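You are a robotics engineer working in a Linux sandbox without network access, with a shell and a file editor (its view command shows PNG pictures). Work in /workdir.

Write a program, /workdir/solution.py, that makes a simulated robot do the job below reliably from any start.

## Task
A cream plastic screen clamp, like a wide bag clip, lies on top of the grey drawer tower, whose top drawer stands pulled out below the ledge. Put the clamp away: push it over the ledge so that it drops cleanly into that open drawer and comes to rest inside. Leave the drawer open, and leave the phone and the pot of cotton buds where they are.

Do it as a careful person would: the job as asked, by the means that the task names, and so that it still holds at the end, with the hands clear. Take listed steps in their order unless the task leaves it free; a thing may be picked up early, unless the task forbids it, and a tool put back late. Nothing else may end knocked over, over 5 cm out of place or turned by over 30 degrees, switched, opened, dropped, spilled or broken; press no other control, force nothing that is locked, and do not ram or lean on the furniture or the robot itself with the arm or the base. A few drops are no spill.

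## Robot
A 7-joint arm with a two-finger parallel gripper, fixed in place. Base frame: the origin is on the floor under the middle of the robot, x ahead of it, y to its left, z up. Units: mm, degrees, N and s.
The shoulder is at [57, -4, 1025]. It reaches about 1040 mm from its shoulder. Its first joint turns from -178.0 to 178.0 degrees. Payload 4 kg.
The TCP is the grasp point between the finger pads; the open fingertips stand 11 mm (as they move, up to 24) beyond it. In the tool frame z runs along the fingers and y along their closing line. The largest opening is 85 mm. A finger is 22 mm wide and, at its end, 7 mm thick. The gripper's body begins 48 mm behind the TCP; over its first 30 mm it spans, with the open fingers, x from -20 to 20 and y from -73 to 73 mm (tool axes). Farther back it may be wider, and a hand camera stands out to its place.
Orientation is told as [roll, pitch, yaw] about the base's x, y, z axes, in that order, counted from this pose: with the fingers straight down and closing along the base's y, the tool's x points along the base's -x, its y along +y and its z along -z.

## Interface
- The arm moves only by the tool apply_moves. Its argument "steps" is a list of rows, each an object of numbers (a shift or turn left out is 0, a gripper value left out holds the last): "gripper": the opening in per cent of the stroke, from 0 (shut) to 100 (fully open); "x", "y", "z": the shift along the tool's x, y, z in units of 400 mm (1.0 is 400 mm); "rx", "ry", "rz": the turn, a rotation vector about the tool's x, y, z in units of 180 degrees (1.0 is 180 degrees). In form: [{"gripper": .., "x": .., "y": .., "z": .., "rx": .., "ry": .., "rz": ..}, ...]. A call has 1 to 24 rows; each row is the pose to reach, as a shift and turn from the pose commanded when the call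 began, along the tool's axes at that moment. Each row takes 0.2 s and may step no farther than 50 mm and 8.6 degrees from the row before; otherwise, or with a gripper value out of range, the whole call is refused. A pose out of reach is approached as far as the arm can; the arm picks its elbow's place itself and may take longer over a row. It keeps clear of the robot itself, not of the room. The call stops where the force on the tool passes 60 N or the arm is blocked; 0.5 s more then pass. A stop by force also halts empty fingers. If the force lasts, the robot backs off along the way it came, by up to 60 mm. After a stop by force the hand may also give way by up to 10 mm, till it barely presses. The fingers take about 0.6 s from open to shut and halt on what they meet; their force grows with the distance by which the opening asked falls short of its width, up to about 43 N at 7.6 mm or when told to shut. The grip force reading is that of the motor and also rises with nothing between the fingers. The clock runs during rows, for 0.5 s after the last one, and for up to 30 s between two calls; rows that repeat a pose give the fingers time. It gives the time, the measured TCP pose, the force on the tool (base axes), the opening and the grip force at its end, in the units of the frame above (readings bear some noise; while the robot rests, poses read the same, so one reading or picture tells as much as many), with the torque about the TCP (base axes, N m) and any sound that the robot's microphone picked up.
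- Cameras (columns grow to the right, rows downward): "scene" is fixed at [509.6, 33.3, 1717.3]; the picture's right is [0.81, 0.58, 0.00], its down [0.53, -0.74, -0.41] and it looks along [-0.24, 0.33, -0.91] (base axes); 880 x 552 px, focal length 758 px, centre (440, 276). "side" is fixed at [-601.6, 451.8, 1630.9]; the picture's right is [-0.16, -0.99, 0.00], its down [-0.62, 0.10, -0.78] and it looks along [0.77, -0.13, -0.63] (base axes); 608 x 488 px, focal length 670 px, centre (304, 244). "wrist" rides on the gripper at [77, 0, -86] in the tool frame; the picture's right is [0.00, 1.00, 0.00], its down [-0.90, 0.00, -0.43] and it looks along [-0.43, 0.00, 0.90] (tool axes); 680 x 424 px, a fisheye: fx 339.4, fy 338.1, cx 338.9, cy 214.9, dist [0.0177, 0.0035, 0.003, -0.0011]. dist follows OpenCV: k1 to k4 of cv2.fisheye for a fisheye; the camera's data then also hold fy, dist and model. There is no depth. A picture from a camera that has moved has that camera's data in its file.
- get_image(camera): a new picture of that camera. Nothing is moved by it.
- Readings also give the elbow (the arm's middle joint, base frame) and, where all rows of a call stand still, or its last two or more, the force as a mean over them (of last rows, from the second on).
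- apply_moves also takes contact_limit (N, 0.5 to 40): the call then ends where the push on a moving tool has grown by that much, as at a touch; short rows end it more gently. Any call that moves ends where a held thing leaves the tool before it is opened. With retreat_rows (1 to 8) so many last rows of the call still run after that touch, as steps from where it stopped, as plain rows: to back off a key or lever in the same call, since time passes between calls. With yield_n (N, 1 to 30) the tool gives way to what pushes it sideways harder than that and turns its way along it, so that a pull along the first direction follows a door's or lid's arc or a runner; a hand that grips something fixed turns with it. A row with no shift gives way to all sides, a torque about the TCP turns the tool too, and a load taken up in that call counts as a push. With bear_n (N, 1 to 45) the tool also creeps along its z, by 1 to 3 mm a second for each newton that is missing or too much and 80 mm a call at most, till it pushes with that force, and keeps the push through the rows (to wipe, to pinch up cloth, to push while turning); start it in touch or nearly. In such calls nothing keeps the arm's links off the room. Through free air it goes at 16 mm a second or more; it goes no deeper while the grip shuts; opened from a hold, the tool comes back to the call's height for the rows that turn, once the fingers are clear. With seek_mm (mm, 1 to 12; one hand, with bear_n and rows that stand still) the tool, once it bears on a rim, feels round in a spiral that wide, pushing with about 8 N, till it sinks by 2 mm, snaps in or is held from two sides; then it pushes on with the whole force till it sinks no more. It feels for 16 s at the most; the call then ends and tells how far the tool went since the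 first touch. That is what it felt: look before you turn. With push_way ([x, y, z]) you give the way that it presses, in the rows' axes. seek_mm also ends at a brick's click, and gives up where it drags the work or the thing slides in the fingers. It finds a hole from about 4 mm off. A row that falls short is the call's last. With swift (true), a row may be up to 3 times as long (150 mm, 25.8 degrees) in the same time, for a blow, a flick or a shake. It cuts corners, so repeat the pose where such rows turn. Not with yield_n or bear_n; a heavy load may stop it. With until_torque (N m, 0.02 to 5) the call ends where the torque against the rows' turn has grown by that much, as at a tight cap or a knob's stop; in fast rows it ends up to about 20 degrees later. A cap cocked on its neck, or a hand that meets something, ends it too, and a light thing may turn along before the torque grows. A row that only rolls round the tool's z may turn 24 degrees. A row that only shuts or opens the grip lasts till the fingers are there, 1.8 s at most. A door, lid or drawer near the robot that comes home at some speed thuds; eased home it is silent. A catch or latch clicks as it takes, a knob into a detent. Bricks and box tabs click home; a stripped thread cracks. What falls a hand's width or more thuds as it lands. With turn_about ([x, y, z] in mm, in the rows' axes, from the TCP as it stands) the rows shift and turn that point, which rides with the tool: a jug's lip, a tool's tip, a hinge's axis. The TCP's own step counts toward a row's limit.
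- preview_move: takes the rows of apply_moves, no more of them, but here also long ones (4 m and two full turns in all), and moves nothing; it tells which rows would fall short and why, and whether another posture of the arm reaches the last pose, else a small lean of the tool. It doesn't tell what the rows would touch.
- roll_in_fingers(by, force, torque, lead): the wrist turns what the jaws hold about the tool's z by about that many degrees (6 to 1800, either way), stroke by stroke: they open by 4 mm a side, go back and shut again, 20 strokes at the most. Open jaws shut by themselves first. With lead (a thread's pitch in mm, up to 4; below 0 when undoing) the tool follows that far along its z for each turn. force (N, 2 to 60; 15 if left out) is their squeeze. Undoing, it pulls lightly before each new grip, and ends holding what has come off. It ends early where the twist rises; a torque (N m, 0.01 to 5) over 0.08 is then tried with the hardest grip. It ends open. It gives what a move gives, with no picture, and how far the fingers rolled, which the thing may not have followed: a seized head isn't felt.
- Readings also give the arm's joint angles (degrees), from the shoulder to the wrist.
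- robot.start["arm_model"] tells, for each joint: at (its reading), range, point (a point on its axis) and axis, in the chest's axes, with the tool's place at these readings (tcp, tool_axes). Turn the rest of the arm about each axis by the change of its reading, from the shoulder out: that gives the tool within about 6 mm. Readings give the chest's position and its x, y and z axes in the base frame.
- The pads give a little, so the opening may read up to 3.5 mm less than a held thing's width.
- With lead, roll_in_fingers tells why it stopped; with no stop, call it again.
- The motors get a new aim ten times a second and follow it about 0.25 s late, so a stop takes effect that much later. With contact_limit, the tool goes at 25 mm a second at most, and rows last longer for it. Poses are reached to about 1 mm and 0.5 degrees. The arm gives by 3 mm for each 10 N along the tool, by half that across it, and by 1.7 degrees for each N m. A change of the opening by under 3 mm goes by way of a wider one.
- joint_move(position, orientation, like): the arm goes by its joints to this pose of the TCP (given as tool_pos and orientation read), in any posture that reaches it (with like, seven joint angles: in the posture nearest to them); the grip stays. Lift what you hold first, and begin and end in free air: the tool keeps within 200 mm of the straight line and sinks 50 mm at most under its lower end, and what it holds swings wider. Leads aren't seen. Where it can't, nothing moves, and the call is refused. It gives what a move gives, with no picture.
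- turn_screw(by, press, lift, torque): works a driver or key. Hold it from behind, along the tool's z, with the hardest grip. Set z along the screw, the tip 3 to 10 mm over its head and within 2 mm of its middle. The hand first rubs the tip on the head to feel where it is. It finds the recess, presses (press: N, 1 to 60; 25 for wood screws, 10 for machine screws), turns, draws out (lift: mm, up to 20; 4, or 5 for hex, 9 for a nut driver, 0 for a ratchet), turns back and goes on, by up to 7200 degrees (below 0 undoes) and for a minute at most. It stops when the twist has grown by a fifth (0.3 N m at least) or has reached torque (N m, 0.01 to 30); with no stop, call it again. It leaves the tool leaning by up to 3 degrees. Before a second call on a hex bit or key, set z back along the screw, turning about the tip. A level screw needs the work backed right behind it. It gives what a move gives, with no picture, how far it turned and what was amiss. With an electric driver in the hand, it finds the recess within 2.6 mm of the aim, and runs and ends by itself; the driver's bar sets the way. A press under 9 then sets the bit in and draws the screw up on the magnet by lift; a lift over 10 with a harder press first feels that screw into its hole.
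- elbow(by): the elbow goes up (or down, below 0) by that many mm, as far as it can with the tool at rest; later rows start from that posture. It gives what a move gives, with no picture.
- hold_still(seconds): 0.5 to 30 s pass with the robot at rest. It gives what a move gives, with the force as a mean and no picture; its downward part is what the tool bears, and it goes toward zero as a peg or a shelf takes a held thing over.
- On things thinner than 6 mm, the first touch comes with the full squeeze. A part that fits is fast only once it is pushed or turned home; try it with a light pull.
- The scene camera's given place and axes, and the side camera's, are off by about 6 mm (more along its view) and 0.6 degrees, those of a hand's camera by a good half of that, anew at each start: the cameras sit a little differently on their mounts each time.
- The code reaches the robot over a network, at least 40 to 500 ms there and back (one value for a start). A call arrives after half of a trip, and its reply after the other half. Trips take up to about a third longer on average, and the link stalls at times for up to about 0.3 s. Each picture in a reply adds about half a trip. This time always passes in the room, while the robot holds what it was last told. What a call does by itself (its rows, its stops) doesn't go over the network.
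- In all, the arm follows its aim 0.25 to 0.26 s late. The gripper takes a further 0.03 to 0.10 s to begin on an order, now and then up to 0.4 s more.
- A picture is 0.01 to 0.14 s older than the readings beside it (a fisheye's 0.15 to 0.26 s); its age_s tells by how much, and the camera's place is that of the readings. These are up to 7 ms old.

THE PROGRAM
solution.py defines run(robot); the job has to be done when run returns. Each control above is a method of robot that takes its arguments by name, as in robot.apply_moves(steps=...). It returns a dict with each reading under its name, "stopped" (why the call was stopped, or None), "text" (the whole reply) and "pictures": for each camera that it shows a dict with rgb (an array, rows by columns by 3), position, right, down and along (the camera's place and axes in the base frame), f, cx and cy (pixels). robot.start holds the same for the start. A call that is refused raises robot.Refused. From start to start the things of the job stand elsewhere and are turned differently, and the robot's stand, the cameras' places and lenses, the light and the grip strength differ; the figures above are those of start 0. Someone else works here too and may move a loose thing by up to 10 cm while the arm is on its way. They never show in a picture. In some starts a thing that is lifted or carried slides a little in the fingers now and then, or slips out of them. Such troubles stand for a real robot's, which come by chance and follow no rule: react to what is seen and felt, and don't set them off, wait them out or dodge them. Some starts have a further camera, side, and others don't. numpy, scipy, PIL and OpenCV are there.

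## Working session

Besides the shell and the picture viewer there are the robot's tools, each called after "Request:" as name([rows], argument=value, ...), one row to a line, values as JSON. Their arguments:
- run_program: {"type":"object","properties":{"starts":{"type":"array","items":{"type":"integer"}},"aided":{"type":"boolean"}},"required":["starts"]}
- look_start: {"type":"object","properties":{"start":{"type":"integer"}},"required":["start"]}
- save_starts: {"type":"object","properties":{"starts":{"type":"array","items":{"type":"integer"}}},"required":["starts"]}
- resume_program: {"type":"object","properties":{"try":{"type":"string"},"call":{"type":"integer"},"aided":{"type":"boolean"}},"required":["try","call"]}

Start 0 reads:
t: 0.0
tool_pos: [454.8, 69.1, 1076.5]
orientation: [0.1, -0.1, 0.0]
contact_force: [-0.4, 0.4, 0.0]
ft_torque: [0.01, 0.03, -0.02]
width: 85.2
grasp_force: 0.2
joint angles: [-34.4, 23.8, -65.7, 85.4, 21.6, 84.7, 148.6]
elbow: [187.9, -100.6, 1411.1]
chest position: [0.1, 0.2, 1024.7]
chest axes: [[1.0, 0.0004, 0.0], [-0.0004, 1.0, 0.0], [0.0, 0.0, 1.0]]
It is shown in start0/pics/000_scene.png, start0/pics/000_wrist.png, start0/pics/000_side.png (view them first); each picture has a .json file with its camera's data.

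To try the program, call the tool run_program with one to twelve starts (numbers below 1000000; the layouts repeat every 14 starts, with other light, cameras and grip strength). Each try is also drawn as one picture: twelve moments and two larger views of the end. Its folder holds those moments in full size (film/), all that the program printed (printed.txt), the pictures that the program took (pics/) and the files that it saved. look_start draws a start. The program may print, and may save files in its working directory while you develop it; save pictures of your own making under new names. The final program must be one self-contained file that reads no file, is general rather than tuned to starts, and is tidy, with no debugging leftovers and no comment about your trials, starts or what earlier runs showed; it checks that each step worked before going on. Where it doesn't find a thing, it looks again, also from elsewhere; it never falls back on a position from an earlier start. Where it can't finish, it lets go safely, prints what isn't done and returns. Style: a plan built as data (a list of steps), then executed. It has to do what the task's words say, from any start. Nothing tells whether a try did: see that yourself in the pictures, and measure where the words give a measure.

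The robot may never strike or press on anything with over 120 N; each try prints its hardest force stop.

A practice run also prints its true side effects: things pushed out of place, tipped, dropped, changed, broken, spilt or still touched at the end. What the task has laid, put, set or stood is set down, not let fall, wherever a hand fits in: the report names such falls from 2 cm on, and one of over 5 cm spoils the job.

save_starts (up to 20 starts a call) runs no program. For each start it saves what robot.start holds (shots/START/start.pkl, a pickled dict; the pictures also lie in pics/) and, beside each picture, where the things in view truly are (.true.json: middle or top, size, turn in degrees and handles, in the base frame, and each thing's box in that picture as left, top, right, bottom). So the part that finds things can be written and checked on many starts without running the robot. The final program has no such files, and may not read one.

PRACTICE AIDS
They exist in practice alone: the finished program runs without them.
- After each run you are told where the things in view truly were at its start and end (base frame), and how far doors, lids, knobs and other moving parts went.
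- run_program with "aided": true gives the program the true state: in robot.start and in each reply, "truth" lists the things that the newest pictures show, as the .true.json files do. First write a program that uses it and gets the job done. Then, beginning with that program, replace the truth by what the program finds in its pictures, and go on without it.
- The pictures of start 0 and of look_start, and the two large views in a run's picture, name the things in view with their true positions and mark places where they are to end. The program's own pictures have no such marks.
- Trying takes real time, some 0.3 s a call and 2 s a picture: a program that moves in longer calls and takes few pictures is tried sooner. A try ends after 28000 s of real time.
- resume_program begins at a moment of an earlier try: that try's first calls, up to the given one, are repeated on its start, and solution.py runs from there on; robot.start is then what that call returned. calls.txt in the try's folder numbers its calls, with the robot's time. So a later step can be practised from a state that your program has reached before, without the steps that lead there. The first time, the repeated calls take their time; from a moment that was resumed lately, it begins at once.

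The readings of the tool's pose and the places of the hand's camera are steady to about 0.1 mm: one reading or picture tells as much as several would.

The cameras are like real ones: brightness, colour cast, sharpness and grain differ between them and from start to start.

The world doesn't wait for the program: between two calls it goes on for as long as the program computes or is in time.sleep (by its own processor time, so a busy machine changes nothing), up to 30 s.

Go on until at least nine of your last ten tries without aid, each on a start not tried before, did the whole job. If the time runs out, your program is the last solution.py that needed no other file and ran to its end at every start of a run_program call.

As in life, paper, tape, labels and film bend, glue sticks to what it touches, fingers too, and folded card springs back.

```bash
cd /workdir; ls -laR . | head -50; cat start0/pics/*.json
```

```text
.:
total 16
drwxr-xr-x  4 agent agent 4096 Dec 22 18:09 .
drwxr-xr-x 22 root  root  4096 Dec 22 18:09 ..
drwxr-xr-x  2 agent agent 4096 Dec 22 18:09 pics
drwxr-xr-x  3 agent agent 4096 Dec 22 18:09 start0

./pics:
total 8
drwxr-xr-x 2 agent agent 4096 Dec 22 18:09 .
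drwxr-xr-x 4 agent agent 4096 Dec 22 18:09 ..

./start0:
total 12
drwxr-xr-x 3 agent agent 4096 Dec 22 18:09 .
drwxr-xr-x 4 agent agent 4096 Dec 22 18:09 ..
drwxr-xr-x 2 agent agent 4096 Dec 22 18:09 pics

./start0/pics:
total 1280
drwxr-xr-x 2 agent agent   4096 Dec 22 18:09 .
drwxr-xr-x 3 agent agent   4096 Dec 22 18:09 ..
-rw-r--r-- 1 agent agent    192 Jan  1  1970 000_scene.json
-rw-r--r-- 1 agent agent 605088 Jan  1  1970 000_scene.png
-rw-r--r-- 1 agent agent    198 Jan  1  1970 000_side.json
-rw-r--r-- 1 agent agent 346912 Jan  1  1970 000_side.png
-rw-r--r-- 1 agent agent    267 Jan  1  1970 000_wrist.json
-rw-r--r-- 1 agent agent 335458 Jan  1  1970 000_wrist.png
{"position": [509.6, 33.3, 1717.3], "right": [0.8129, 0.5824, 0.0], "down": [0.5318, -0.7422, -0.408], "along": [-0.2376, 0.3316, -0.913], "f": 758.3, "cx": 440.0, "cy": 276.0, "age_s": 0.035}{"position": [-601.6, 451.8, 1630.9], "right": [-0.1649, -0.9863, 0.0], "down": [-0.6211, 0.1038, -0.7768], "along": [0.7662, -0.1281, -0.6297], "f": 670.4, "cx": 304.0, "cy": 244.0, "age_s": 0.047}{"position": [378.1, 68.9, 1162.4], "right": [0.0002, 1.0, 0.0008], "down": [0.9022, -0.0005, 0.4315], "along": [0.4315, 0.0006, -0.9022], "f": 339.4, "cx": 338.9, "cy": 214.9, "fy": 338.1, "dist": [0.0177, 0.0035, 0.003, -0.0011], "model": "fisheye", "age_s": 0.209}
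```

View /workdir/start0/pics/000_scene.png

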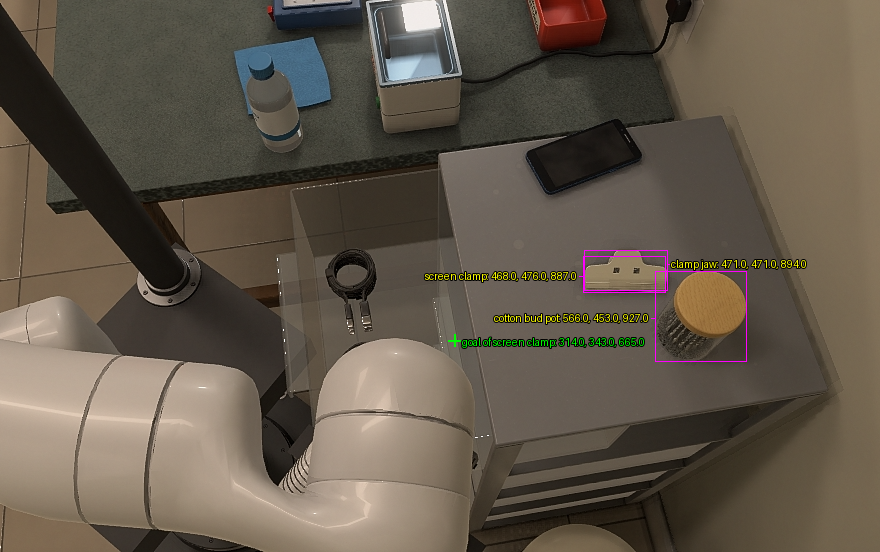

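View /workdir/start0/pics/000_wrist.png

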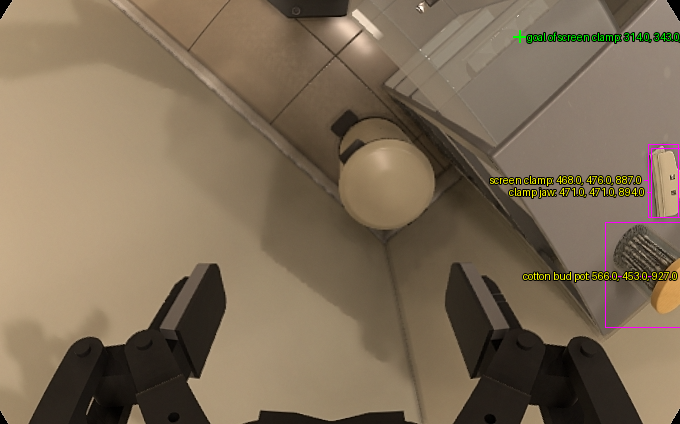

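View /workdir/start0/pics/000_side.png

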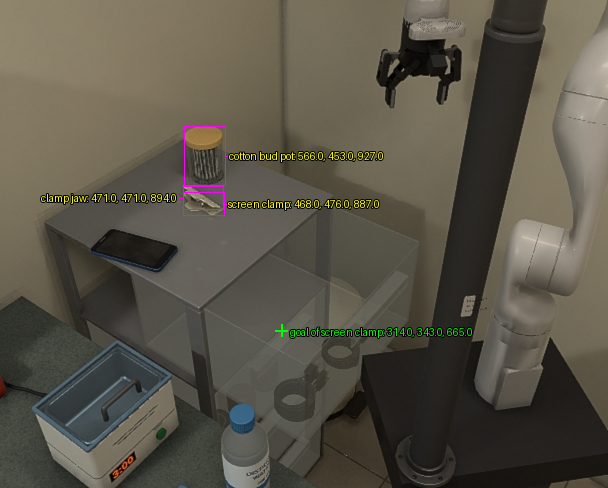

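Request:
save_starts(starts=[0,1,2,3,4,5,6,7,8,9,10,11,12,13,14,15,16,17,18,19])

```text
shots/0: start.pkl, pics/000_scene.true.json, pics/000_wrist.true.json, pics/000_side.true.json
shots/1: start.pkl, pics/000_scene.true.json, pics/000_wrist.true.json, pics/000_side.true.json
shots/2: start.pkl, pics/000_scene.true.json, pics/000_wrist.true.json, pics/000_side.true.json
shots/3: start.pkl, pics/000_scene.true.json, pics/000_wrist.true.json, pics/000_side.true.json
shots/4: start.pkl, pics/000_scene.true.json, pics/000_wrist.true.json, pics/000_side.true.json
shots/5: start.pkl, pics/000_scene.true.json, pics/000_wrist.true.json, pics/000_side.true.json
shots/6: start.pkl, pics/000_scene.true.json, pics/000_wrist.true.json, pics/000_side.true.json
shots/7: start.pkl, pics/000_scene.true.json, pics/000_wrist.true.json, pics/000_side.true.json
shots/8: start.pkl, pics/000_scene.true.json, pics/000_wrist.true.json, pics/000_side.true.json
shots/9: start.pkl, pics/000_scene.true.json, pics/000_wrist.true.json, pics/000_side.true.json
shots/10: start.pkl, pics/000_scene.true.json, pics/000_wrist.true.json, pics/000_side.true.json
shots/11: start.pkl, pics/000_scene.true.json, pics/000_wrist.true.json, pics/000_side.true.json
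shots/12: start.pkl, pics/000_scene.true.json, pics/000_wrist.true.json, pics/000_side.true.json
shots/13: start.pkl, pics/000_scene.true.json, pics/000_wrist.true.json, pics/000_side.true.json
shots/14: start.pkl, pics/000_scene.true.json, pics/000_wrist.true.json, pics/000_side.true.json
shots/15: start.pkl, pics/000_scene.true.json, pics/000_wrist.true.json, pics/000_side.true.json
shots/16: start.pkl, pics/000_scene.true.json, pics/000_wrist.true.json, pics/000_side.true.json
shots/17: start.pkl, pics/000_scene.true.json, pics/000_wrist.true.json, pics/000_side.true.json
shots/18: start.pkl, pics/000_scene.true.json, pics/000_wrist.true.json, pics/000_side.true.json
shots/19: start.pkl, pics/000_scene.true.json, pics/000_wrist.true.json, pics/000_side.true.json
```

```bash
cd /workdir; ls shots/0/pics; cat shots/0/pics/*.true.json; echo; python3 -c "
import pickle
d=pickle.load(open('shots/0/start.pkl','rb'))
for k,v in d.items():
    if k=='pictures':
        for c,p in v.items(): print(c,{a:(b if a!='rgb' else b.shape) for a,b in p.items()})
    else: print(k,v)
"; nproc; free -g; python3 -c "import cv2,scipy,numpy;print(cv2.__version__,scipy.__version__,numpy.__version__)"; pip list 2>/dev/null
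```

```text
000_scene.json
000_scene.png
000_scene.true.json
000_side.json
000_side.png
000_side.true.json
000_wrist.json
000_wrist.png
000_wrist.true.json
{"time_s": 0.0, "things": [{"name": "screen clamp", "centre": [468.0, 476.0, 887.0], "size": [98.0, 47.0, 14.0], "yaw": 35.0, "tilt": 0, "foot_top_z": [880.0, 893.0], "box": [583, 256, 665, 292]}, {"name": "top drawer tower drawer inside", "top": [314.0, 343.0, 665.0], "size": [356.0, 375.0], "yaw": -45.0}, {"name": "cotton bud pot", "centre": [566.0, 453.0, 927.0], "size": [74.0, 74.0, 95.0], "yaw": -45.0, "tilt": 0, "foot_top_z": [880.0, 975.0], "box": [655, 271, 746, 361]}, {"name": "clamp jaw", "centre": [471.0, 471.0, 894.0], "moves": "turns", "axis": [-0.82, -0.57, 0.0], "pivot": [468.0, 476.0, 891.0], "now": -19.0, "shut_open": [0.0, 20.0], "box": [584, 250, 667, 290]}]}{"time_s": 0.0, "things": [{"name": "screen clamp", "centre": [468.0, 476.0, 887.0], "size": [98.0, 47.0, 14.0], "yaw": 35.0, "tilt": 0, "foot_top_z": [880.0, 893.0], "box": [183, 192, 224, 215]}, {"name": "top drawer tower drawer inside", "top": [314.0, 343.0, 665.0], "size": [356.0, 375.0], "yaw": -45.0}, {"name": "cotton bud pot", "centre": [566.0, 453.0, 927.0], "size": [74.0, 74.0, 95.0], "yaw": -45.0, "tilt": 0, "foot_top_z": [880.0, 975.0], "box": [184, 126, 225, 185]}, {"name": "clamp jaw", "centre": [471.0, 471.0, 894.0], "moves": "turns", "axis": [-0.82, -0.57, 0.0], "pivot": [468.0, 476.0, 891.0], "now": -19.0, "shut_open": [0.0, 20.0], "box": [183, 186, 223, 209]}]}{"time_s": 0.0, "things": [{"name": "screen clamp", "centre": [468.0, 476.0, 887.0], "size": [98.0, 47.0, 14.0], "yaw": 35.0, "tilt": 0, "foot_top_z": [880.0, 893.0], "box": [648, 144, 678, 217]}, {"name": "top drawer tower drawer inside", "top": [314.0, 343.0, 665.0], "size":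 [356.0, 375.0], "yaw": -45.0}, {"name": "cotton bud pot", "centre": [566.0, 453.0, 927.0], "size": [74.0, 74.0, 95.0], "yaw": -45.0, "tilt": 0, "foot_top_z": [880.0, 975.0], "box": [605, 222, 701, 327]}, {"name": "clamp jaw", "centre": [471.0, 471.0, 894.0], "moves": "turns", "axis": [-0.82, -0.57, 0.0], "pivot": [468.0, 476.0, 891.0], "now": -19.0, "shut_open": [0.0, 20.0], "box": [651, 148, 692, 217]}]}
stopped None
text t: 0.0
tool_pos: [454.8, 69.1, 1076.5]
orientation: [0.1, -0.1, 0.0]
contact_force: [-0.4, 0.4, 0.0]
ft_torque: [0.01, 0.03, -0.02]
width: 85.2
grasp_force: 0.2
joint angles: [-34.4, 23.8, -65.7, 85.4, 21.6, 84.7, 148.6]
elbow: [187.9, -100.6, 1411.1]
chest position: [0.1, 0.2, 1024.7]
chest axes: [[1.0, 0.0004, 0.0], [-0.0004, 1.0, 0.0], [0.0, 0.0, 1.0]]
t 0.0
tool_pos [454.8, 69.1, 1076.5]
orientation [0.1, -0.1, 0.0]
contact_force [-0.4, 0.4, 0.0]
ft_torque [0.01, 0.03, -0.02]
width 85.2
grasp_force 0.2
joint angles [-34.4, 23.8, -65.7, 85.4, 21.6, 84.7, 148.6]
elbow [187.9, -100.6, 1411.1]
chest position [0.1, 0.2, 1024.7]
chest axes [[1.0, 0.0004, 0.0], [-0.0004, 1.0, 0.0], [0.0, 0.0, 1.0]]
scene {'position': array([ 509.6,   33.3, 1717.3]), 'right': array([0.8129, 0.5824, 0.    ]), 'down': array([ 0.5318, -0.7422, -0.408 ]), 'along': array([-0.2376,  0.3316, -0.913 ]), 'f': 758.3, 'cx': 440.0, 'cy': 276.0, 'age_s': 0.035, 'rgb': (552, 880, 3)}
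wrist {'position': array([ 378.1,   68.9, 1162.4]), 'right': array([2.e-04, 1.e+00, 8.e-04]), 'down': array([ 9.022e-01, -5.000e-04,  4.315e-01]), 'along': array([ 4.315e-01,  6.000e-04, -9.022e-01]), 'f': 339.4, 'cx': 338.9, 'cy': 214.9, 'fy': 338.1, 'dist': array([ 0.0177,  0.0035,  0.003 , -0.0011]), 'model': 'fisheye', 'age_s': 0.209, 'rgb': (424, 680, 3)}
side {'position': array([-601.6,  451.8, 1630.9]), 'right': array([-0.1649, -0.9863,  0.    ]), 'down': array([-0.6211,  0.1038, -0.7768]), 'along': array([ 0.7662, -0.1281, -0.6297]), 'f': 670.4, 'cx': 304.0, 'cy': 244.0, 'age_s': 0.047, 'rgb': (488, 608, 3)}
arm_model {'at': [-34.37, 23.75, -65.68, 85.38, 21.63, 84.65, 148.55], 'range': [[-175.0, 175.0], [-126.0, 126.0], [-175.0, 175.0], [2.0, 145.0], [-175.0, 175.0], [-117.0, 117.0], [-175.0, 175.0]], 'point': [[60.0, 0.0, -128.4], [57.0, -4.4, 0.0], [123.3, -57.5, 192.6], [190.3, -100.2, 387.5], [364.5, 13.2, 370.7], [454.4, 68.4, 361.0], [454.6, 68.7, 193.6]], 'axis': [[0.0, 0.0, 1.0], [0.5646, 0.8254, 0.0], [-0.3325, 0.2274, -0.9153], [-0.456, 0.8108, 0.3671], [-0.8497, -0.5193, 0.0916], [-0.5215, 0.8532, 0.0], [-0.0014, -0.0009, 1.0]], 'slides': [False, False, False, False, False, False, False], 'tcp': [454.8, 68.8, 51.5], 'tool_axes': [[-1.0, 0.0002, -0.0014], [0.0002, 1.0, 0.0009], [0.0014, 0.0009, -1.0]]}
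2
               total        used        free      shared  buff/cache   available
Mem:               3           0           3           0           0           3
Swap:              0           0           0
4.12.0 1.16.1 2.3.5
```

```bash
cd /workdir; python3 -c "
import pickle,json,glob
for s in range(20):
    d=pickle.load(open(f'shots/{s}/start.pkl','rb'))
    print(s,d['tool_pos'],d['orientation'],d['joint angles'],d['chest position'],list(d['pictures']),[ (p['rgb'].shape,p['f']) for p in d['pictures'].values()], d['pictures']['scene']['position'])
    th={}
    for f in glob.glob(f'shots/{s}/pics/*.true.json'):
        for t in json.load(open(f))['things']: th[t['name']]=t
    for n,t in th.items():
        print('    ',n,{k:v for k,v in t.items() if k not in('name','box')})
"
python3 -c "
from PIL import Image,ImageDraw
for k,rng in enumerate([range(0,6),range(6,12),range(12,18)]):
    W=Image.new('RGB',(880*2,552*3))
    for i,s in enumerate(rng):
        im=Image.open(f'shots/{s}/pics/000_scene.png').convert('RGB'); ImageDraw.Draw(im).text((5,5),str(s),fill='yellow')
        W.paste(im,((i%2)*880,(i//2)*552))
    W.save(f'/tmp/m{k}.png')
"
```

```text
0 [454.8, 69.1, 1076.5] [0.1, -0.1, 0.0] [-34.4, 23.8, -65.7, 85.4, 21.6, 84.7, 148.6] [0.1, 0.2, 1024.7] ['scene', 'wrist', 'side'] [((552, 880, 3), 758.3), ((424, 680, 3), 339.4), ((488, 608, 3), 670.4)] [ 509.6   33.3 1717.3]
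     screen clamp {'centre': [468.0, 476.0, 887.0], 'size': [98.0, 47.0, 14.0], 'yaw': 35.0, 'tilt': 0, 'foot_top_z': [880.0, 893.0]}
     top drawer tower drawer inside {'top': [314.0, 343.0, 665.0], 'size': [356.0, 375.0], 'yaw': -45.0}
     cotton bud pot {'centre': [566.0, 453.0, 927.0], 'size': [74.0, 74.0, 95.0], 'yaw': -45.0, 'tilt': 0, 'foot_top_z': [880.0, 975.0]}
     clamp jaw {'centre': [471.0, 471.0, 894.0], 'moves': 'turns', 'axis': [-0.82, -0.57, 0.0], 'pivot': [468.0, 476.0, 891.0], 'now': -19.0, 'shut_open': [0.0, 20.0]}
1 [396.9, 265.1, 1111.6] [0.1, 0.0, 0.1] [37.1, 15.8, -1.2, 75.8, 0.3, 88.4, 141.8] [0.1, 0.1, 1024.8] ['scene', 'wrist', 'side'] [((552, 880, 3), 758.3), ((424, 680, 3), 339.4), ((488, 608, 3), 670.4)] [ 280.2  427.3 1737.2]
     screen clamp {'centre': [557.0, 296.0, 887.0], 'size': [98.0, 47.0, 14.0], 'yaw': 1.0, 'tilt': 0, 'foot_top_z': [880.0, 894.0]}
     top drawer tower drawer inside {'top': [350.0, 307.0, 665.0], 'size': [356.0, 375.0], 'yaw': -45.0}
     clamp jaw {'centre': [557.0, 289.0, 894.0], 'moves': 'turns', 'axis': [-1.0, -0.02, 0.0], 'pivot': [557.0, 296.0, 891.0], 'now': -19.0, 'shut_open': [0.0, 20.0]}
     phone {'centre': [470.0, 463.0, 884.0], 'size': [70.0, 142.0, 8.0], 'yaw': -31.0, 'tilt': 0, 'foot_top_z': [880.0, 888.0]}
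     cotton bud pot {'centre': [601.0, 417.0, 927.0], 'size': [74.0, 74.0, 95.0], 'yaw': -45.0, 'tilt': 0, 'foot_top_z': [880.0, 975.0]}
     top drawer tower drawer {'centre': [346.0, 304.0, 729.0], 'handles': [[198.0, 156.0, 845.0]], 'moves': 'slides', 'axis': [-0.71, -0.71, 0.0], 'now': 200.0, 'shut_open': [0.0, 304.0]}
     coiled cable {'centre': [280.0, 188.0, 686.0], 'size': [112.0, 69.0, 14.0], 'yaw': -46.0, 'tilt': 0, 'foot_top_z': [679.0, 693.0]}
2 [461.0, -25.9, 1121.0] [0.0, -0.1, 0.0] [123.9, -37.5, 82.6, 80.7, 38.1, 101.7, 145.9] [-0.2, 0.1, 1024.9] ['scene', 'wrist', 'side'] [((552, 880, 3), 614.3), ((424, 680, 3), 339.4), ((488, 608, 3), 578.9)] [ 709.9  206.5 1711. ]
     screen clamp {'centre': [537.0, 373.0, 887.0], 'size': [98.0, 47.0, 14.0], 'yaw': 21.0, 'tilt': 0, 'foot_top_z': [880.0, 893.0]}
     top drawer tower drawer inside {'top': [385.0, 343.0, 665.0], 'size': [356.0, 375.0], 'yaw': -45.0}
3 [432.1, 157.6, 1089.0] [0.0, 0.0, 0.0] [-11.4, 18.2, -47.7, 83.0, 13.4, 84.7, 144.0] [-0.2, -0.0, 1024.8] ['scene', 'wrist', 'side'] [((552, 880, 3), 589.1), ((424, 680, 3), 339.4), ((488, 608, 3), 670.4)] [  29.4  257.2 1687.2]
     screen clamp {'centre': [517.0, 388.0, 887.0], 'size': [98.0, 47.0, 14.0], 'yaw': 46.0, 'tilt': 0, 'foot_top_z': [880.0, 893.0]}
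     top drawer tower drawer inside {'top': [350.0, 378.0, 665.0], 'size': [356.0, 375.0], 'yaw': -45.0}
     clamp jaw {'centre': [521.0, 384.0, 894.0], 'moves': 'turns', 'axis': [-0.7, -0.72, 0.0], 'pivot': [516.0, 388.0, 891.0], 'now': -19.0, 'shut_open': [0.0, 20.0]}
     cotton bud pot {'centre': [601.0, 488.0, 927.0], 'size': [74.0, 74.0, 95.0], 'yaw': -45.0, 'tilt': 0, 'foot_top_z': [880.0, 975.0]}
     phone {'centre': [408.0, 521.0, 884.0], 'size': [70.0, 142.0, 8.0], 'yaw': -31.0, 'tilt': 0, 'foot_top_z': [880.0, 888.0]}
     top drawer tower drawer {'centre': [346.0, 375.0, 729.0], 'handles': [[198.0, 226.0, 845.0]], 'moves': 'slides', 'axis': [-0.71, -0.71, 0.0], 'now': 200.0, 'shut_open': [0.0, 304.0]}
     coiled cable {'centre': [280.0, 259.0, 686.0], 'size': [112.0, 69.0, 14.0], 'yaw': -46.0, 'tilt': 0, 'foot_top_z': [679.0, 693.0]}
4 [375.8, 234.3, 1129.6] [0.0, 0.0, 0.0] [30.8, 11.0, -7.1, 78.9, 1.3, 90.2, 142.3] [0.0, -0.1, 1024.7] ['scene', 'wrist', 'side'] [((552, 880, 3), 758.3), ((424, 680, 3), 339.4), ((488, 608, 3), 670.4)] [ 163.9  509.7 1711.9]
     screen clamp {'centre': [533.0, 348.0, 887.0], 'size': [98.0, 47.0, 14.0], 'yaw': -8.0, 'tilt': 0, 'foot_top_z': [880.0, 893.0]}
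     top drawer tower drawer inside {'top': [420.0, 378.0, 665.0], 'size': [356.0, 375.0], 'yaw': -45.0}
     clamp jaw {'centre': [532.0, 342.0, 894.0], 'moves': 'turns', 'axis': [-0.99, 0.14, 0.0], 'pivot': [533.0, 349.0, 891.0], 'now': -19.0, 'shut_open': [0.0, 20.0]}
     phone {'centre': [537.0, 538.0, 884.0], 'size': [70.0, 142.0, 8.0], 'yaw': -31.0, 'tilt': 0, 'foot_top_z': [880.0, 888.0]}
     top drawer tower drawer {'centre': [417.0, 375.0, 729.0], 'handles': [[269.0, 226.0, 845.0]], 'moves': 'slides', 'axis': [-0.71, -0.71, 0.0], 'now': 200.0, 'shut_open': [0.0, 304.0]}
     cotton bud pot {'centre': [672.0, 488.0, 927.0], 'size': [74.0, 74.0, 95.0], 'yaw': -45.0, 'tilt': 0, 'foot_top_z': [880.0, 975.0]}
     coiled cable {'centre': [351.0, 259.0, 686.0], 'size': [112.0, 69.0, 14.0], 'yaw': -46.0, 'tilt': 0, 'foot_top_z': [679.0, 693.0]}
5 [372.3, 57.0, 1178.5] [0.0, -0.1, 0.0] [115.2, -22.8, 73.0, 83.0, 22.3, 102.9, 141.6] [-0.1, -0.2, 1024.8] ['scene', 'wrist', 'side'] [((552, 880, 3), 712.3), ((424, 680, 3), 339.4), ((488, 608, 3), 483.2)] [ 205.1  112.4 1703.1]
     screen clamp {'centre': [621.0, 344.0, 887.0], 'size': [98.0, 47.0, 14.0], 'yaw': -134.0, 'tilt': 0, 'foot_top_z': [880.0, 893.0]}
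     top drawer tower drawer inside {'top': [420.0, 378.0, 665.0], 'size': [356.0, 375.0], 'yaw': -45.0}
6 [471.9, 9.8, 1092.8] [0.0, -0.1, 0.0] [-44.4, 31.2, -78.4, 80.6, 30.6, 92.0, 149.2] [0.1, -0.0, 1024.8] ['scene', 'wrist', 'side'] [((552, 880, 3), 758.3), ((424, 680, 3), 339.4), ((488, 608, 3), 516.1)] [ 141.9  396.9 2099. ]
     screen clamp {'centre': [484.0, 340.0, 887.0], 'size': [98.0, 47.0, 14.0], 'yaw': 167.0, 'tilt': 0, 'foot_top_z': [880.0, 893.0]}
     top drawer tower drawer inside {'top': [350.0, 378.0, 665.0], 'size': [356.0, 375.0], 'yaw': -45.0}
     clamp jaw {'centre': [485.0, 347.0, 894.0], 'moves': 'turns', 'axis': [0.97, -0.22, 0.0], 'pivot': [484.0, 340.0, 891.0], 'now': -19.0, 'shut_open': [0.0, 20.0]}
7 [448.7, 100.5, 1104.9] [0.1, 0.0, 0.0] [-31.9, 26.8, -74.3, 80.5, 25.8, 91.5, 140.1] [0.1, 0.1, 1024.8] ['scene', 'wrist', 'side'] [((552, 880, 3), 746.2), ((424, 680, 3), 339.4), ((488, 608, 3), 579.8)] [  47.5  262.5 1705.8]
     screen clamp {'centre': [511.0, 333.0, 887.0], 'size': [98.0, 47.0, 14.0], 'yaw': 177.0, 'tilt': 0, 'foot_top_z': [880.0, 893.0]}
     top drawer tower drawer inside {'top': [314.0, 343.0, 665.0], 'size': [356.0, 375.0], 'yaw': -45.0}
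     clamp jaw {'centre': [511.0, 339.0, 894.0], 'moves': 'turns', 'axis': [1.0, -0.05, 0.0], 'pivot': [511.0, 332.0, 891.0], 'now': -19.0, 'shut_open': [0.0, 20.0]}
     cotton bud pot {'centre': [566.0, 453.0, 927.0], 'size': [74.0, 74.0, 95.0], 'yaw': -45.0, 'tilt': 0, 'foot_top_z': [880.0, 975.0]}
     phone {'centre': [343.0, 456.0, 884.0], 'size': [70.0, 142.0, 8.0], 'yaw': -31.0, 'tilt': 0, 'foot_top_z': [880.0, 888.0]}
8 [75.2, 368.6, 1130.9] [0.0, 0.0, 0.0] [87.3, 7.4, -0.1, 82.9, 0.0, 89.7, 92.6] [0.1, 0.0, 1024.8] ['scene', 'wrist', 'side'] [((552, 880, 3), 690.9), ((424, 680, 3), 339.4), ((488, 608, 3), 670.4)] [ 559.1  180.1 1730.8]
     screen clamp {'centre': [462.0, 326.0, 887.0], 'size': [98.0, 47.0, 14.0], 'yaw': 165.0, 'tilt': 0, 'foot_top_z': [880.0, 893.0]}
     top drawer tower drawer inside {'top': [385.0, 343.0, 665.0], 'size': [356.0, 375.0], 'yaw': -45.0}
     bottle cap {'centre': [0.0, 438.0, 923.0], 'size': [32.0, 32.0, 16.0], 'yaw': -45.0, 'tilt': 0, 'foot_top_z': [915.0, 931.0]}
     water bottle {'centre': [0.0, 438.0, 844.0], 'size': [62.0, 62.0, 168.0], 'yaw': -45.0, 'tilt': 0, 'foot_top_z': [760.0, 928.0]}
     bath lid {'centre': [108.0, 624.0, 877.0], 'handles': [[81.0, 598.0, 902.0]], 'moves': 'turns', 'axis': [-0.71, 0.71, 0.0], 'pivot': [152.0, 668.0, 874.0], 'now': -0.0, 'shut_open': [0.0, 100.0]}
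     start key {'centre': [92.0, 557.0, 787.0], 'moves': 'slides', 'axis': [0.71, 0.71, 0.0], 'now': -0.0, 'shut_open': [0.0, 2.0]}
     ultrasonic bath {'centre': [110.0, 626.0, 816.0], 'size': [156.0, 116.0, 112.0], 'yaw': -45.0, 'tilt': 0, 'foot_top_z': [760.0, 872.0]}
     screen cloth {'centre': [-73.0, 524.0, 763.0], 'corners': [[17.0, 533.0, 763.0], [-84.0, 612.0, 763.0], [-167.0, 515.0, 763.0], [-66.0, 436.0, 765.0]], 'top_z': 765.0, 'own_corners': [[-167.0, 515.0, 763.0], [-66.0, 436.0, 765.0], [17.0, 533.0, 763.0], [-84.0, 612.0, 763.0]], 'lies_open': 1.0}
9 [81.8, 367.2, 1143.4] [0.0, 0.0, 0.1] [86.1, 7.3, -0.3, 80.7, 0.0, 91.9, 93.6] [0.0, -0.2, 1024.8] ['scene', 'wrist', 'side'] [((552, 880, 3), 758.3), ((424, 680, 3), 339.4), ((488, 608, 3), 505.3)] [ 429.5  182.5 1754.2]
     screen clamp {'centre': [568.0, 352.0, 887.0], 'size': [98.0, 47.0, 14.0], 'yaw': -3.0, 'tilt': 0, 'foot_top_z': [880.0, 893.0]}
     top drawer tower drawer inside {'top': [385.0, 343.0, 665.0], 'size': [356.0, 375.0], 'yaw': -45.0}
     bottle cap {'centre': [0.0, 438.0, 923.0], 'size': [32.0, 32.0, 16.0], 'yaw': -45.0, 'tilt': 0, 'foot_top_z': [915.0, 931.0]}
     water bottle {'centre': [0.0, 438.0, 844.0], 'size': [62.0, 62.0, 168.0], 'yaw': -45.0, 'tilt': 0, 'foot_top_z': [760.0, 928.0]}
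     bath lid {'centre': [108.0, 624.0, 877.0], 'handles': [[81.0, 598.0, 902.0]], 'moves': 'turns', 'axis': [-0.71, 0.71, 0.0], 'pivot': [152.0, 668.0, 874.0], 'now': -0.0, 'shut_open': [0.0, 100.0]}
     start key {'centre': [92.0, 557.0, 787.0], 'moves': 'slides', 'axis': [0.71, 0.71, 0.0], 'now': -0.0, 'shut_open': [0.0, 2.0]}
     ultrasonic bath {'centre': [109.0, 626.0, 816.0], 'size': [156.0, 116.0, 112.0], 'yaw': -45.0, 'tilt': 0, 'foot_top_z': [760.0, 872.0]}
     screen cloth {'centre': [-74.0, 524.0, 763.0], 'corners': [[17.0, 533.0, 763.0], [-84.0, 612.0, 763.0], [-167.0, 515.0, 763.0], [-66.0, 436.0, 765.0]], 'top_z': 765.0, 'own_corners': [[-167.0, 515.0, 763.0], [-66.0, 436.0, 765.0], [17.0, 533.0, 763.0], [-84.0, 612.0, 763.0]], 'lies_open': 1.0}
10 [211.8, 408.3, 1081.3] [0.1, 0.0, 0.0] [76.2, 16.8, 9.6, 80.0, -2.8, 83.3, 113.3] [-0.1, -0.0, 1024.9] ['scene', 'wrist', 'side'] [((552, 880, 3), 748.8), ((424, 680, 3), 339.4), ((488, 608, 3), 592.8)] [ 597.4  117.3 1700.4]
     screen clamp {'centre': [517.0, 355.0, 887.0], 'size': [98.0, 47.0, 14.0], 'yaw': 8.0, 'tilt': 0, 'foot_top_z': [880.0, 893.0]}
     top drawer tower drawer inside {'top': [385.0, 343.0, 665.0], 'size': [356.0, 375.0], 'yaw': -45.0}
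     bottle cap {'centre': [0.0, 438.0, 923.0], 'size': [32.0, 32.0, 16.0], 'yaw': -45.0, 'tilt': 0, 'foot_top_z': [915.0, 931.0]}
     bath lid {'centre': [108.0, 624.0, 877.0], 'handles': [[81.0, 598.0, 902.0]], 'moves': 'turns', 'axis': [-0.71, 0.71, 0.0], 'pivot': [152.0, 668.0, 874.0], 'now': -0.0, 'shut_open': [0.0, 100.0]}
     water bottle {'centre': [0.0, 438.0, 844.0], 'size': [62.0, 62.0, 168.0], 'yaw': -45.0, 'tilt': 0, 'foot_top_z': [760.0, 928.0]}
     start key {'centre': [92.0, 557.0, 787.0], 'moves': 'slides', 'axis': [0.71, 0.71, 0.0], 'now': -0.0, 'shut_open': [0.0, 2.0]}
     clamp jaw {'centre': [518.0, 348.0, 894.0], 'moves': 'turns', 'axis': [-0.99, -0.13, 0.0], 'pivot': [517.0, 355.0, 891.0], 'now': -19.0, 'shut_open': [0.0, 20.0]}
     ultrasonic bath {'centre': [109.0, 626.0, 816.0], 'size': [156.0, 116.0, 112.0], 'yaw': -45.0, 'tilt': 0, 'foot_top_z': [760.0, 872.0]}
     phone {'centre': [500.0, 543.0, 884.0], 'size': [70.0, 142.0, 8.0], 'yaw': -31.0, 'tilt': 0, 'foot_top_z': [880.0, 888.0]}
     coiled cable {'centre': [315.0, 224.0, 686.0], 'size': [112.0, 69.0, 14.0], 'yaw': -46.0, 'tilt': 0, 'foot_top_z': [679.0, 693.0]}
     top drawer tower drawer {'centre': [382.0, 339.0, 729.0], 'handles': [[233.0, 191.0, 845.0]], 'moves': 'slides', 'axis': [-0.71, -0.71, 0.0], 'now': 200.0, 'shut_open': [0.0, 304.0]}
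     screen cloth {'centre': [-74.0, 524.0, 763.0], 'corners': [[17.0, 533.0, 763.0], [-84.0, 612.0, 763.0], [-167.0, 515.0, 763.0], [-66.0, 436.0, 765.0]], 'top_z': 765.0, 'own_corners': [[-167.0, 515.0, 763.0], [-66.0, 436.0, 765.0], [17.0, 533.0, 763.0], [-84.0, 612.0, 763.0]], 'lies_open': 1.0}
11 [217.9, 307.0, 1122.1] [0.0, 0.0, 0.0] [61.9, 4.2, -0.8, 88.1, 0.1, 87.7, 117.4] [0.0, 0.1, 1024.8] ['scene', 'wrist', 'side'] [((552, 880, 3), 758.3), ((424, 680, 3), 339.4), ((488, 608, 3), 580.6)] [ 369.   301.6 1758.1]
     screen clamp {'centre': [567.0, 359.0, 887.0], 'size': [98.0, 47.0, 14.0], 'yaw': 161.0, 'tilt': 0, 'foot_top_z': [880.0, 893.0]}
     top drawer tower drawer inside {'top': [420.0, 378.0, 665.0], 'size': [356.0, 375.0], 'yaw': -45.0}
     bottle cap {'centre': [35.0, 474.0, 923.0], 'size': [32.0, 32.0, 16.0], 'yaw': -45.0, 'tilt': 0, 'foot_top_z': [915.0, 931.0]}
     water bottle {'centre': [35.0, 474.0, 844.0], 'size': [62.0, 62.0, 168.0], 'yaw': -45.0, 'tilt': 0, 'foot_top_z': [760.0, 928.0]}
     phone {'centre': [465.0, 508.0, 884.0], 'size': [70.0, 142.0, 8.0], 'yaw': -31.0, 'tilt': 0, 'foot_top_z': [880.0, 888.0]}
     clamp jaw {'centre': [569.0, 365.0, 894.0], 'moves': 'turns', 'axis': [0.94, -0.33, 0.0], 'pivot': [567.0, 358.0, 891.0], 'now': -19.0, 'shut_open': [0.0, 20.0]}
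     coiled cable {'centre': [249.0, 363.0, 686.0], 'size': [112.0, 69.0, 14.0], 'yaw': -44.0, 'tilt': 0, 'foot_top_z': [679.0, 693.0]}
     bath lid {'centre': [143.0, 659.0, 877.0], 'handles': [[117.0, 633.0, 902.0]], 'moves': 'turns', 'axis': [-0.71, 0.71, 0.0], 'pivot': [187.0, 704.0, 874.0], 'now': -0.0, 'shut_open': [0.0, 100.0]}
     top drawer tower drawer {'centre': [417.0, 375.0, 729.0], 'handles': [[269.0, 226.0, 845.0]], 'moves': 'slides', 'axis': [-0.71, -0.71, 0.0], 'now': 200.0, 'shut_open': [0.0, 304.0]}
     start key {'centre': [127.0, 593.0, 787.0], 'moves': 'slides', 'axis': [0.71, 0.71, 0.0], 'now': -0.0, 'shut_open': [0.0, 2.0]}
12 [443.8, 290.9, 1081.3] [0.0, 0.0, 0.0] [32.1, 23.9, -8.1, 69.9, 3.3, 86.5, 140.4] [0.1, -0.1, 1024.7] ['scene', 'wrist', 'side'] [((552, 880, 3), 758.3), ((424, 680, 3), 339.4), ((488, 608, 3), 670.4)] [ 229.   501.7 1742.3]
     screen clamp {'centre': [468.0, 351.0, 887.0], 'size': [98.0, 47.0, 14.0], 'yaw': -40.0, 'tilt': 0, 'foot_top_z': [880.0, 893.0]}
     top drawer tower drawer inside {'top': [350.0, 378.0, 665.0], 'size': [356.0, 375.0], 'yaw': -45.0}
     clamp jaw {'centre': [464.0, 346.0, 894.0], 'moves': 'turns', 'axis': [-0.76, 0.65, 0.0], 'pivot': [468.0, 351.0, 891.0], 'now': -19.0, 'shut_open': [0.0, 20.0]}
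     cotton bud pot {'centre': [601.0, 488.0, 927.0], 'size': [74.0, 74.0, 95.0], 'yaw': -45.0, 'tilt': 0, 'foot_top_z': [880.0, 975.0]}
     top drawer tower drawer {'centre': [346.0, 375.0, 729.0], 'handles': [[198.0, 226.0, 845.0]], 'moves': 'slides', 'axis': [-0.71, -0.71, 0.0], 'now': 200.0, 'shut_open': [0.0, 304.0]}
     phone {'centre': [384.0, 620.0, 884.0], 'size': [70.0, 142.0, 8.0], 'yaw': -31.0, 'tilt': 0, 'foot_top_z': [880.0, 888.0]}
     coiled cable {'centre': [280.0, 259.0, 672.0], 'size': [112.0, 69.0, 14.0], 'yaw': -46.0, 'tilt': 0, 'foot_top_z': [665.0, 679.0]}
13 [148.1, 345.8, 1173.4] [0.0, 0.0, 0.0] [75.5, 6.1, 0.0, 76.6, 0.0, 97.2, 104.5] [-0.0, 0.0, 1024.6] ['scene', 'wrist', 'side'] [((552, 880, 3), 758.3), ((424, 680, 3), 339.4), ((488, 608, 3), 578.8)] [ 387.9   55.9 1723. ]
     screen clamp {'centre': [525.0, 280.0, 887.0], 'size': [98.0, 47.0, 14.0], 'yaw': -33.0, 'tilt': 0, 'foot_top_z': [880.0, 894.0]}
     top drawer tower drawer inside {'top': [350.0, 307.0, 665.0], 'size': [356.0, 375.0], 'yaw': -45.0}
     bottle cap {'centre': [-35.0, 403.0, 923.0], 'size': [32.0, 32.0, 16.0], 'yaw': -45.0, 'tilt': 0, 'foot_top_z': [915.0, 931.0]}
     bath lid {'centre': [73.0, 589.0, 877.0], 'handles': [[46.0, 562.0, 902.0]], 'moves': 'turns', 'axis': [-0.71, 0.71, 0.0], 'pivot': [117.0, 633.0, 874.0], 'now': -0.0, 'shut_open': [0.0, 100.0]}
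     phone {'centre': [397.0, 440.0, 884.0], 'size': [70.0, 142.0, 8.0], 'yaw': -31.0, 'tilt': 0, 'foot_top_z': [880.0, 888.0]}
     water bottle {'centre': [-35.0, 403.0, 844.0], 'size': [62.0, 62.0, 168.0], 'yaw': -45.0, 'tilt': 0, 'foot_top_z': [760.0, 928.0]}
     start key {'centre': [57.0, 522.0, 787.0], 'moves': 'slides', 'axis': [0.71, 0.71, 0.0], 'now': -0.0, 'shut_open': [0.0, 2.0]}
     ultrasonic bath {'centre': [74.0, 590.0, 816.0], 'size': [156.0, 116.0, 112.0], 'yaw': -45.0, 'tilt': 0, 'foot_top_z': [760.0, 872.0]}
14 [294.1, 353.5, 1100.6] [0.1, 0.0, 0.0] [58.7, 15.1, 3.3, 78.7, -0.9, 86.2, 124.6] [-0.1, -0.1, 1024.6] ['scene', 'wrist', 'side'] [((552, 880, 3), 758.3), ((424, 680, 3), 339.4), ((488, 608, 3), 463.1)] [ 478.7   96.9 1690.1]
     screen clamp {'centre': [468.0, 476.0, 887.0], 'size': [98.0, 47.0, 14.0], 'yaw': 35.0, 'tilt': 0, 'foot_top_z': [880.0, 893.0]}
     top drawer tower drawer inside {'top': [314.0, 343.0, 665.0], 'size': [356.0, 375.0], 'yaw': -45.0}
     clamp jaw {'centre': [472.0, 470.0, 894.0], 'moves': 'turns', 'axis': [-0.82, -0.57, 0.0], 'pivot': [468.0, 476.0, 891.0], 'now': -19.0, 'shut_open': [0.0, 20.0]}
     phone {'centre': [342.0, 592.0, 884.0], 'size': [70.0, 142.0, 8.0], 'yaw': -31.0, 'tilt': 0, 'foot_top_z': [880.0, 888.0]}
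     cotton bud pot {'centre': [566.0, 453.0, 927.0], 'size': [74.0, 74.0, 95.0], 'yaw': -45.0, 'tilt': 0, 'foot_top_z': [880.0, 975.0]}
     top drawer tower drawer {'centre': [311.0, 339.0, 729.0], 'handles': [[163.0, 191.0, 845.0]], 'moves': 'slides', 'axis': [-0.71, -0.71, 0.0], 'now': 200.0, 'shut_open': [0.0, 304.0]}
     bottle cap {'centre': [-71.0, 438.0, 923.0], 'size': [32.0, 32.0, 16.0], 'yaw': -45.0, 'tilt': 0, 'foot_top_z': [915.0, 931.0]}
     coiled cable {'centre': [245.0, 224.0, 672.0], 'size': [112.0, 69.0, 14.0], 'yaw': -47.0, 'tilt': 0, 'foot_top_z': [665.0, 679.0]}
     bath lid {'centre': [37.0, 624.0, 877.0], 'handles': [[11.0, 598.0, 902.0]], 'moves': 'turns', 'axis': [-0.71, 0.71, 0.0], 'pivot': [81.0, 668.0, 874.0], 'now': -0.0, 'shut_open': [0.0, 100.0]}
15 [371.8, 237.6, 1134.6] [0.0, 0.0, 0.0] [32.0, 10.9, -6.5, 78.1, 1.2, 91.1, 141.7] [-0.2, -0.0, 1024.8] ['scene', 'wrist', 'side'] [((552, 880, 3), 758.3), ((424, 680, 3), 339.4), ((488, 608, 3), 670.4)] [ 257.5  380.  1742.5]
     screen clamp {'centre': [557.0, 296.0, 887.0], 'size': [98.0, 47.0, 14.0], 'yaw': 1.0, 'tilt': 0, 'foot_top_z': [880.0, 894.0]}
     top drawer tower drawer inside {'top': [350.0, 307.0, 665.0], 'size': [356.0, 375.0], 'yaw': -45.0}
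     clamp jaw {'centre': [557.0, 289.0, 894.0], 'moves': 'turns', 'axis': [-1.0, -0.02, 0.0], 'pivot': [557.0, 296.0, 891.0], 'now': -19.0, 'shut_open': [0.0, 20.0]}
     phone {'centre': [470.0, 463.0, 884.0], 'size': [70.0, 142.0, 8.0], 'yaw': -31.0, 'tilt': 0, 'foot_top_z': [880.0, 888.0]}
     cotton bud pot {'centre': [601.0, 417.0, 927.0], 'size': [74.0, 74.0, 95.0], 'yaw': -45.0, 'tilt': 0, 'foot_top_z': [880.0, 975.0]}
     top drawer tower drawer {'centre': [346.0, 304.0, 729.0], 'handles': [[198.0, 156.0, 845.0]], 'moves': 'slides', 'axis': [-0.71, -0.71, 0.0], 'now': 200.0, 'shut_open': [0.0, 304.0]}
16 [417.4, 256.2, 1076.8] [0.0, 0.0, 0.0] [27.0, 18.3, -12.0, 79.2, 3.8, 82.9, 141.1] [0.1, 0.1, 1024.7] ['scene', 'wrist', 'side'] [((552, 880, 3), 726.8), ((424, 680, 3), 339.4), ((488, 608, 3), 670.4)] [  93.   458.3 1703.3]
     screen clamp {'centre': [537.0, 373.0, 887.0], 'size': [98.0, 47.0, 14.0], 'yaw': 21.0, 'tilt': 0, 'foot_top_z': [880.0, 893.0]}
     top drawer tower drawer inside {'top': [385.0, 343.0, 665.0], 'size': [356.0, 375.0], 'yaw': -45.0}
     clamp jaw {'centre': [540.0, 367.0, 894.0], 'moves': 'turns', 'axis': [-0.93, -0.36, 0.0], 'pivot': [537.0, 374.0, 891.0], 'now': -19.0, 'shut_open': [0.0, 20.0]}
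     cotton bud pot {'centre': [636.0, 453.0, 927.0], 'size': [74.0, 74.0, 95.0], 'yaw': -45.0, 'tilt': 0, 'foot_top_z': [880.0, 975.0]}
     phone {'centre': [454.0, 550.0, 884.0], 'size': [70.0, 142.0, 8.0], 'yaw': -31.0, 'tilt': 0, 'foot_top_z': [880.0, 888.0]}
     top drawer tower drawer {'centre': [382.0, 339.0, 729.0], 'handles': [[233.0, 191.0, 845.0]], 'moves': 'slides', 'axis': [-0.71, -0.71, 0.0], 'now': 200.0, 'shut_open': [0.0, 304.0]}
     coiled cable {'centre': [214.0, 327.0, 700.0], 'size': [112.0, 69.0, 14.0], 'yaw': -44.0, 'tilt': 0, 'foot_top_z': [693.0, 707.0]}
17 [261.6, 379.0, 1088.1] [0.0, 0.0, 0.0] [62.8, 16.0, 1.5, 79.8, -0.5, 84.2, 118.6] [-0.1, 0.1, 1024.8] ['scene', 'wrist', 'side'] [((552, 880, 3), 758.3), ((424, 680, 3), 339.4), ((488, 608, 3), 479.5)] [ 584.4  161.  1696. ]
     screen clamp {'centre': [517.0, 388.0, 887.0], 'size': [98.0, 47.0, 14.0], 'yaw': 46.0, 'tilt': 0, 'foot_top_z': [880.0, 893.0]}
     top drawer tower drawer inside {'top': [350.0, 378.0, 665.0], 'size': [356.0, 375.0], 'yaw': -45.0}
     phone {'centre': [408.0, 521.0, 884.0], 'size': [70.0, 142.0, 8.0], 'yaw': -31.0, 'tilt': 0, 'foot_top_z': [880.0, 888.0]}
     clamp jaw {'centre': [521.0, 383.0, 894.0], 'moves': 'turns', 'axis': [-0.7, -0.72, 0.0], 'pivot': [516.0, 388.0, 891.0], 'now': -19.0, 'shut_open': [0.0, 20.0]}
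     bottle cap {'centre': [-35.0, 474.0, 923.0], 'size': [32.0, 32.0, 16.0], 'yaw': -45.0, 'tilt': 0, 'foot_top_z': [915.0, 931.0]}
     top drawer tower drawer {'centre': [346.0, 375.0, 729.0], 'handles': [[198.0, 226.0, 845.0]], 'moves': 'slides', 'axis': [-0.71, -0.71, 0.0], 'now': 200.0, 'shut_open': [0.0, 304.0]}
     cotton bud pot {'centre': [601.0, 488.0, 927.0], 'size': [74.0, 74.0, 95.0], 'yaw': -45.0, 'tilt': 0, 'foot_top_z': [880.0, 975.0]}
     coiled cable {'centre': [280.0, 259.0, 672.0], 'size': [112.0, 69.0, 14.0], 'yaw': -47.0, 'tilt': 0, 'foot_top_z': [665.0, 679.0]}
     bath lid {'centre': [73.0, 659.0, 877.0], 'handles': [[46.0, 633.0, 902.0]], 'moves': 'turns', 'axis': [-0.71, 0.71, 0.0], 'pivot': [117.0, 704.0, 874.0], 'now': -0.0, 'shut_open': [0.0, 100.0]}
     water bottle {'centre': [-35.0, 474.0, 844.0], 'size': [62.0, 62.0, 168.0], 'yaw': -45.0, 'tilt': 0, 'foot_top_z': [760.0, 928.0]}
     start key {'centre': [57.0, 593.0, 787.0], 'moves': 'slides', 'axis': [0.71, 0.71, 0.0], 'now': -0.0, 'shut_open': [0.0, 2.0]}
     ultrasonic bath {'centre': [74.0, 661.0, 816.0], 'size': [156.0, 116.0, 112.0], 'yaw': -45.0, 'tilt': 0, 'foot_top_z': [760.0, 872.0]}
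18 [457.9, 39.9, 1100.6] [0.0, 0.0, 0.0] [-37.6, 22.4, -64.6, 81.5, 20.2, 88.5, 154.4] [-0.1, -0.1, 1025.1] ['scene', 'wrist', 'side'] [((552, 880, 3), 758.3), ((424, 680, 3), 339.4), ((488, 608, 3), 511.4)] [ 213.4  148.4 1704.9]
     screen clamp {'centre': [533.0, 348.0, 887.0], 'size': [98.0, 47.0, 14.0], 'yaw': -8.0, 'tilt': 0, 'foot_top_z': [880.0, 893.0]}
     top drawer tower drawer inside {'top': [420.0, 378.0, 665.0], 'size': [356.0, 375.0], 'yaw': -45.0}
     clamp jaw {'centre': [532.0, 342.0, 894.0], 'moves': 'turns', 'axis': [-0.99, 0.14, 0.0], 'pivot': [533.0, 349.0, 891.0], 'now': -19.0, 'shut_open': [0.0, 20.0]}
19 [148.6, 345.7, 1149.8] [0.0, 0.0, 0.0] [74.1, 5.9, -1.5, 81.2, 0.1, 92.9, 104.5] [-0.1, 0.1, 1024.7] ['scene', 'wrist', 'side'] [((552, 880, 3), 758.3), ((424, 680, 3), 339.4), ((488, 608, 3), 542.8)] [ 524.3  211.1 1736.1]
     screen clamp {'centre': [621.0, 344.0, 887.0], 'size': [98.0, 47.0, 14.0], 'yaw': -134.0, 'tilt': 0, 'foot_top_z': [880.0, 893.0]}
     top drawer tower drawer inside {'top': [420.0, 378.0, 665.0], 'size': [356.0, 375.0], 'yaw': -45.0}
     bottle cap {'centre': [35.0, 474.0, 923.0], 'size': [32.0, 32.0, 16.0], 'yaw': -45.0, 'tilt': 0, 'foot_top_z': [915.0, 931.0]}
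     water bottle {'centre': [35.0, 474.0, 844.0], 'size': [62.0, 62.0, 168.0], 'yaw': -45.0, 'tilt': 0, 'foot_top_z': [760.0, 928.0]}
     bath lid {'centre': [143.0, 659.0, 877.0], 'handles': [[116.0, 633.0, 902.0]], 'moves': 'turns', 'axis': [-0.71, 0.71, 0.0], 'pivot': [187.0, 704.0, 874.0], 'now': -0.0, 'shut_open': [0.0, 100.0]}
     phone {'centre': [449.0, 492.0, 884.0], 'size': [70.0, 142.0, 8.0], 'yaw': -31.0, 'tilt': 0, 'foot_top_z': [880.0, 888.0]}
     start key {'centre': [127.0, 593.0, 787.0], 'moves': 'slides', 'axis': [0.71, 0.71, 0.0], 'now': -0.0, 'shut_open': [0.0, 2.0]}
```

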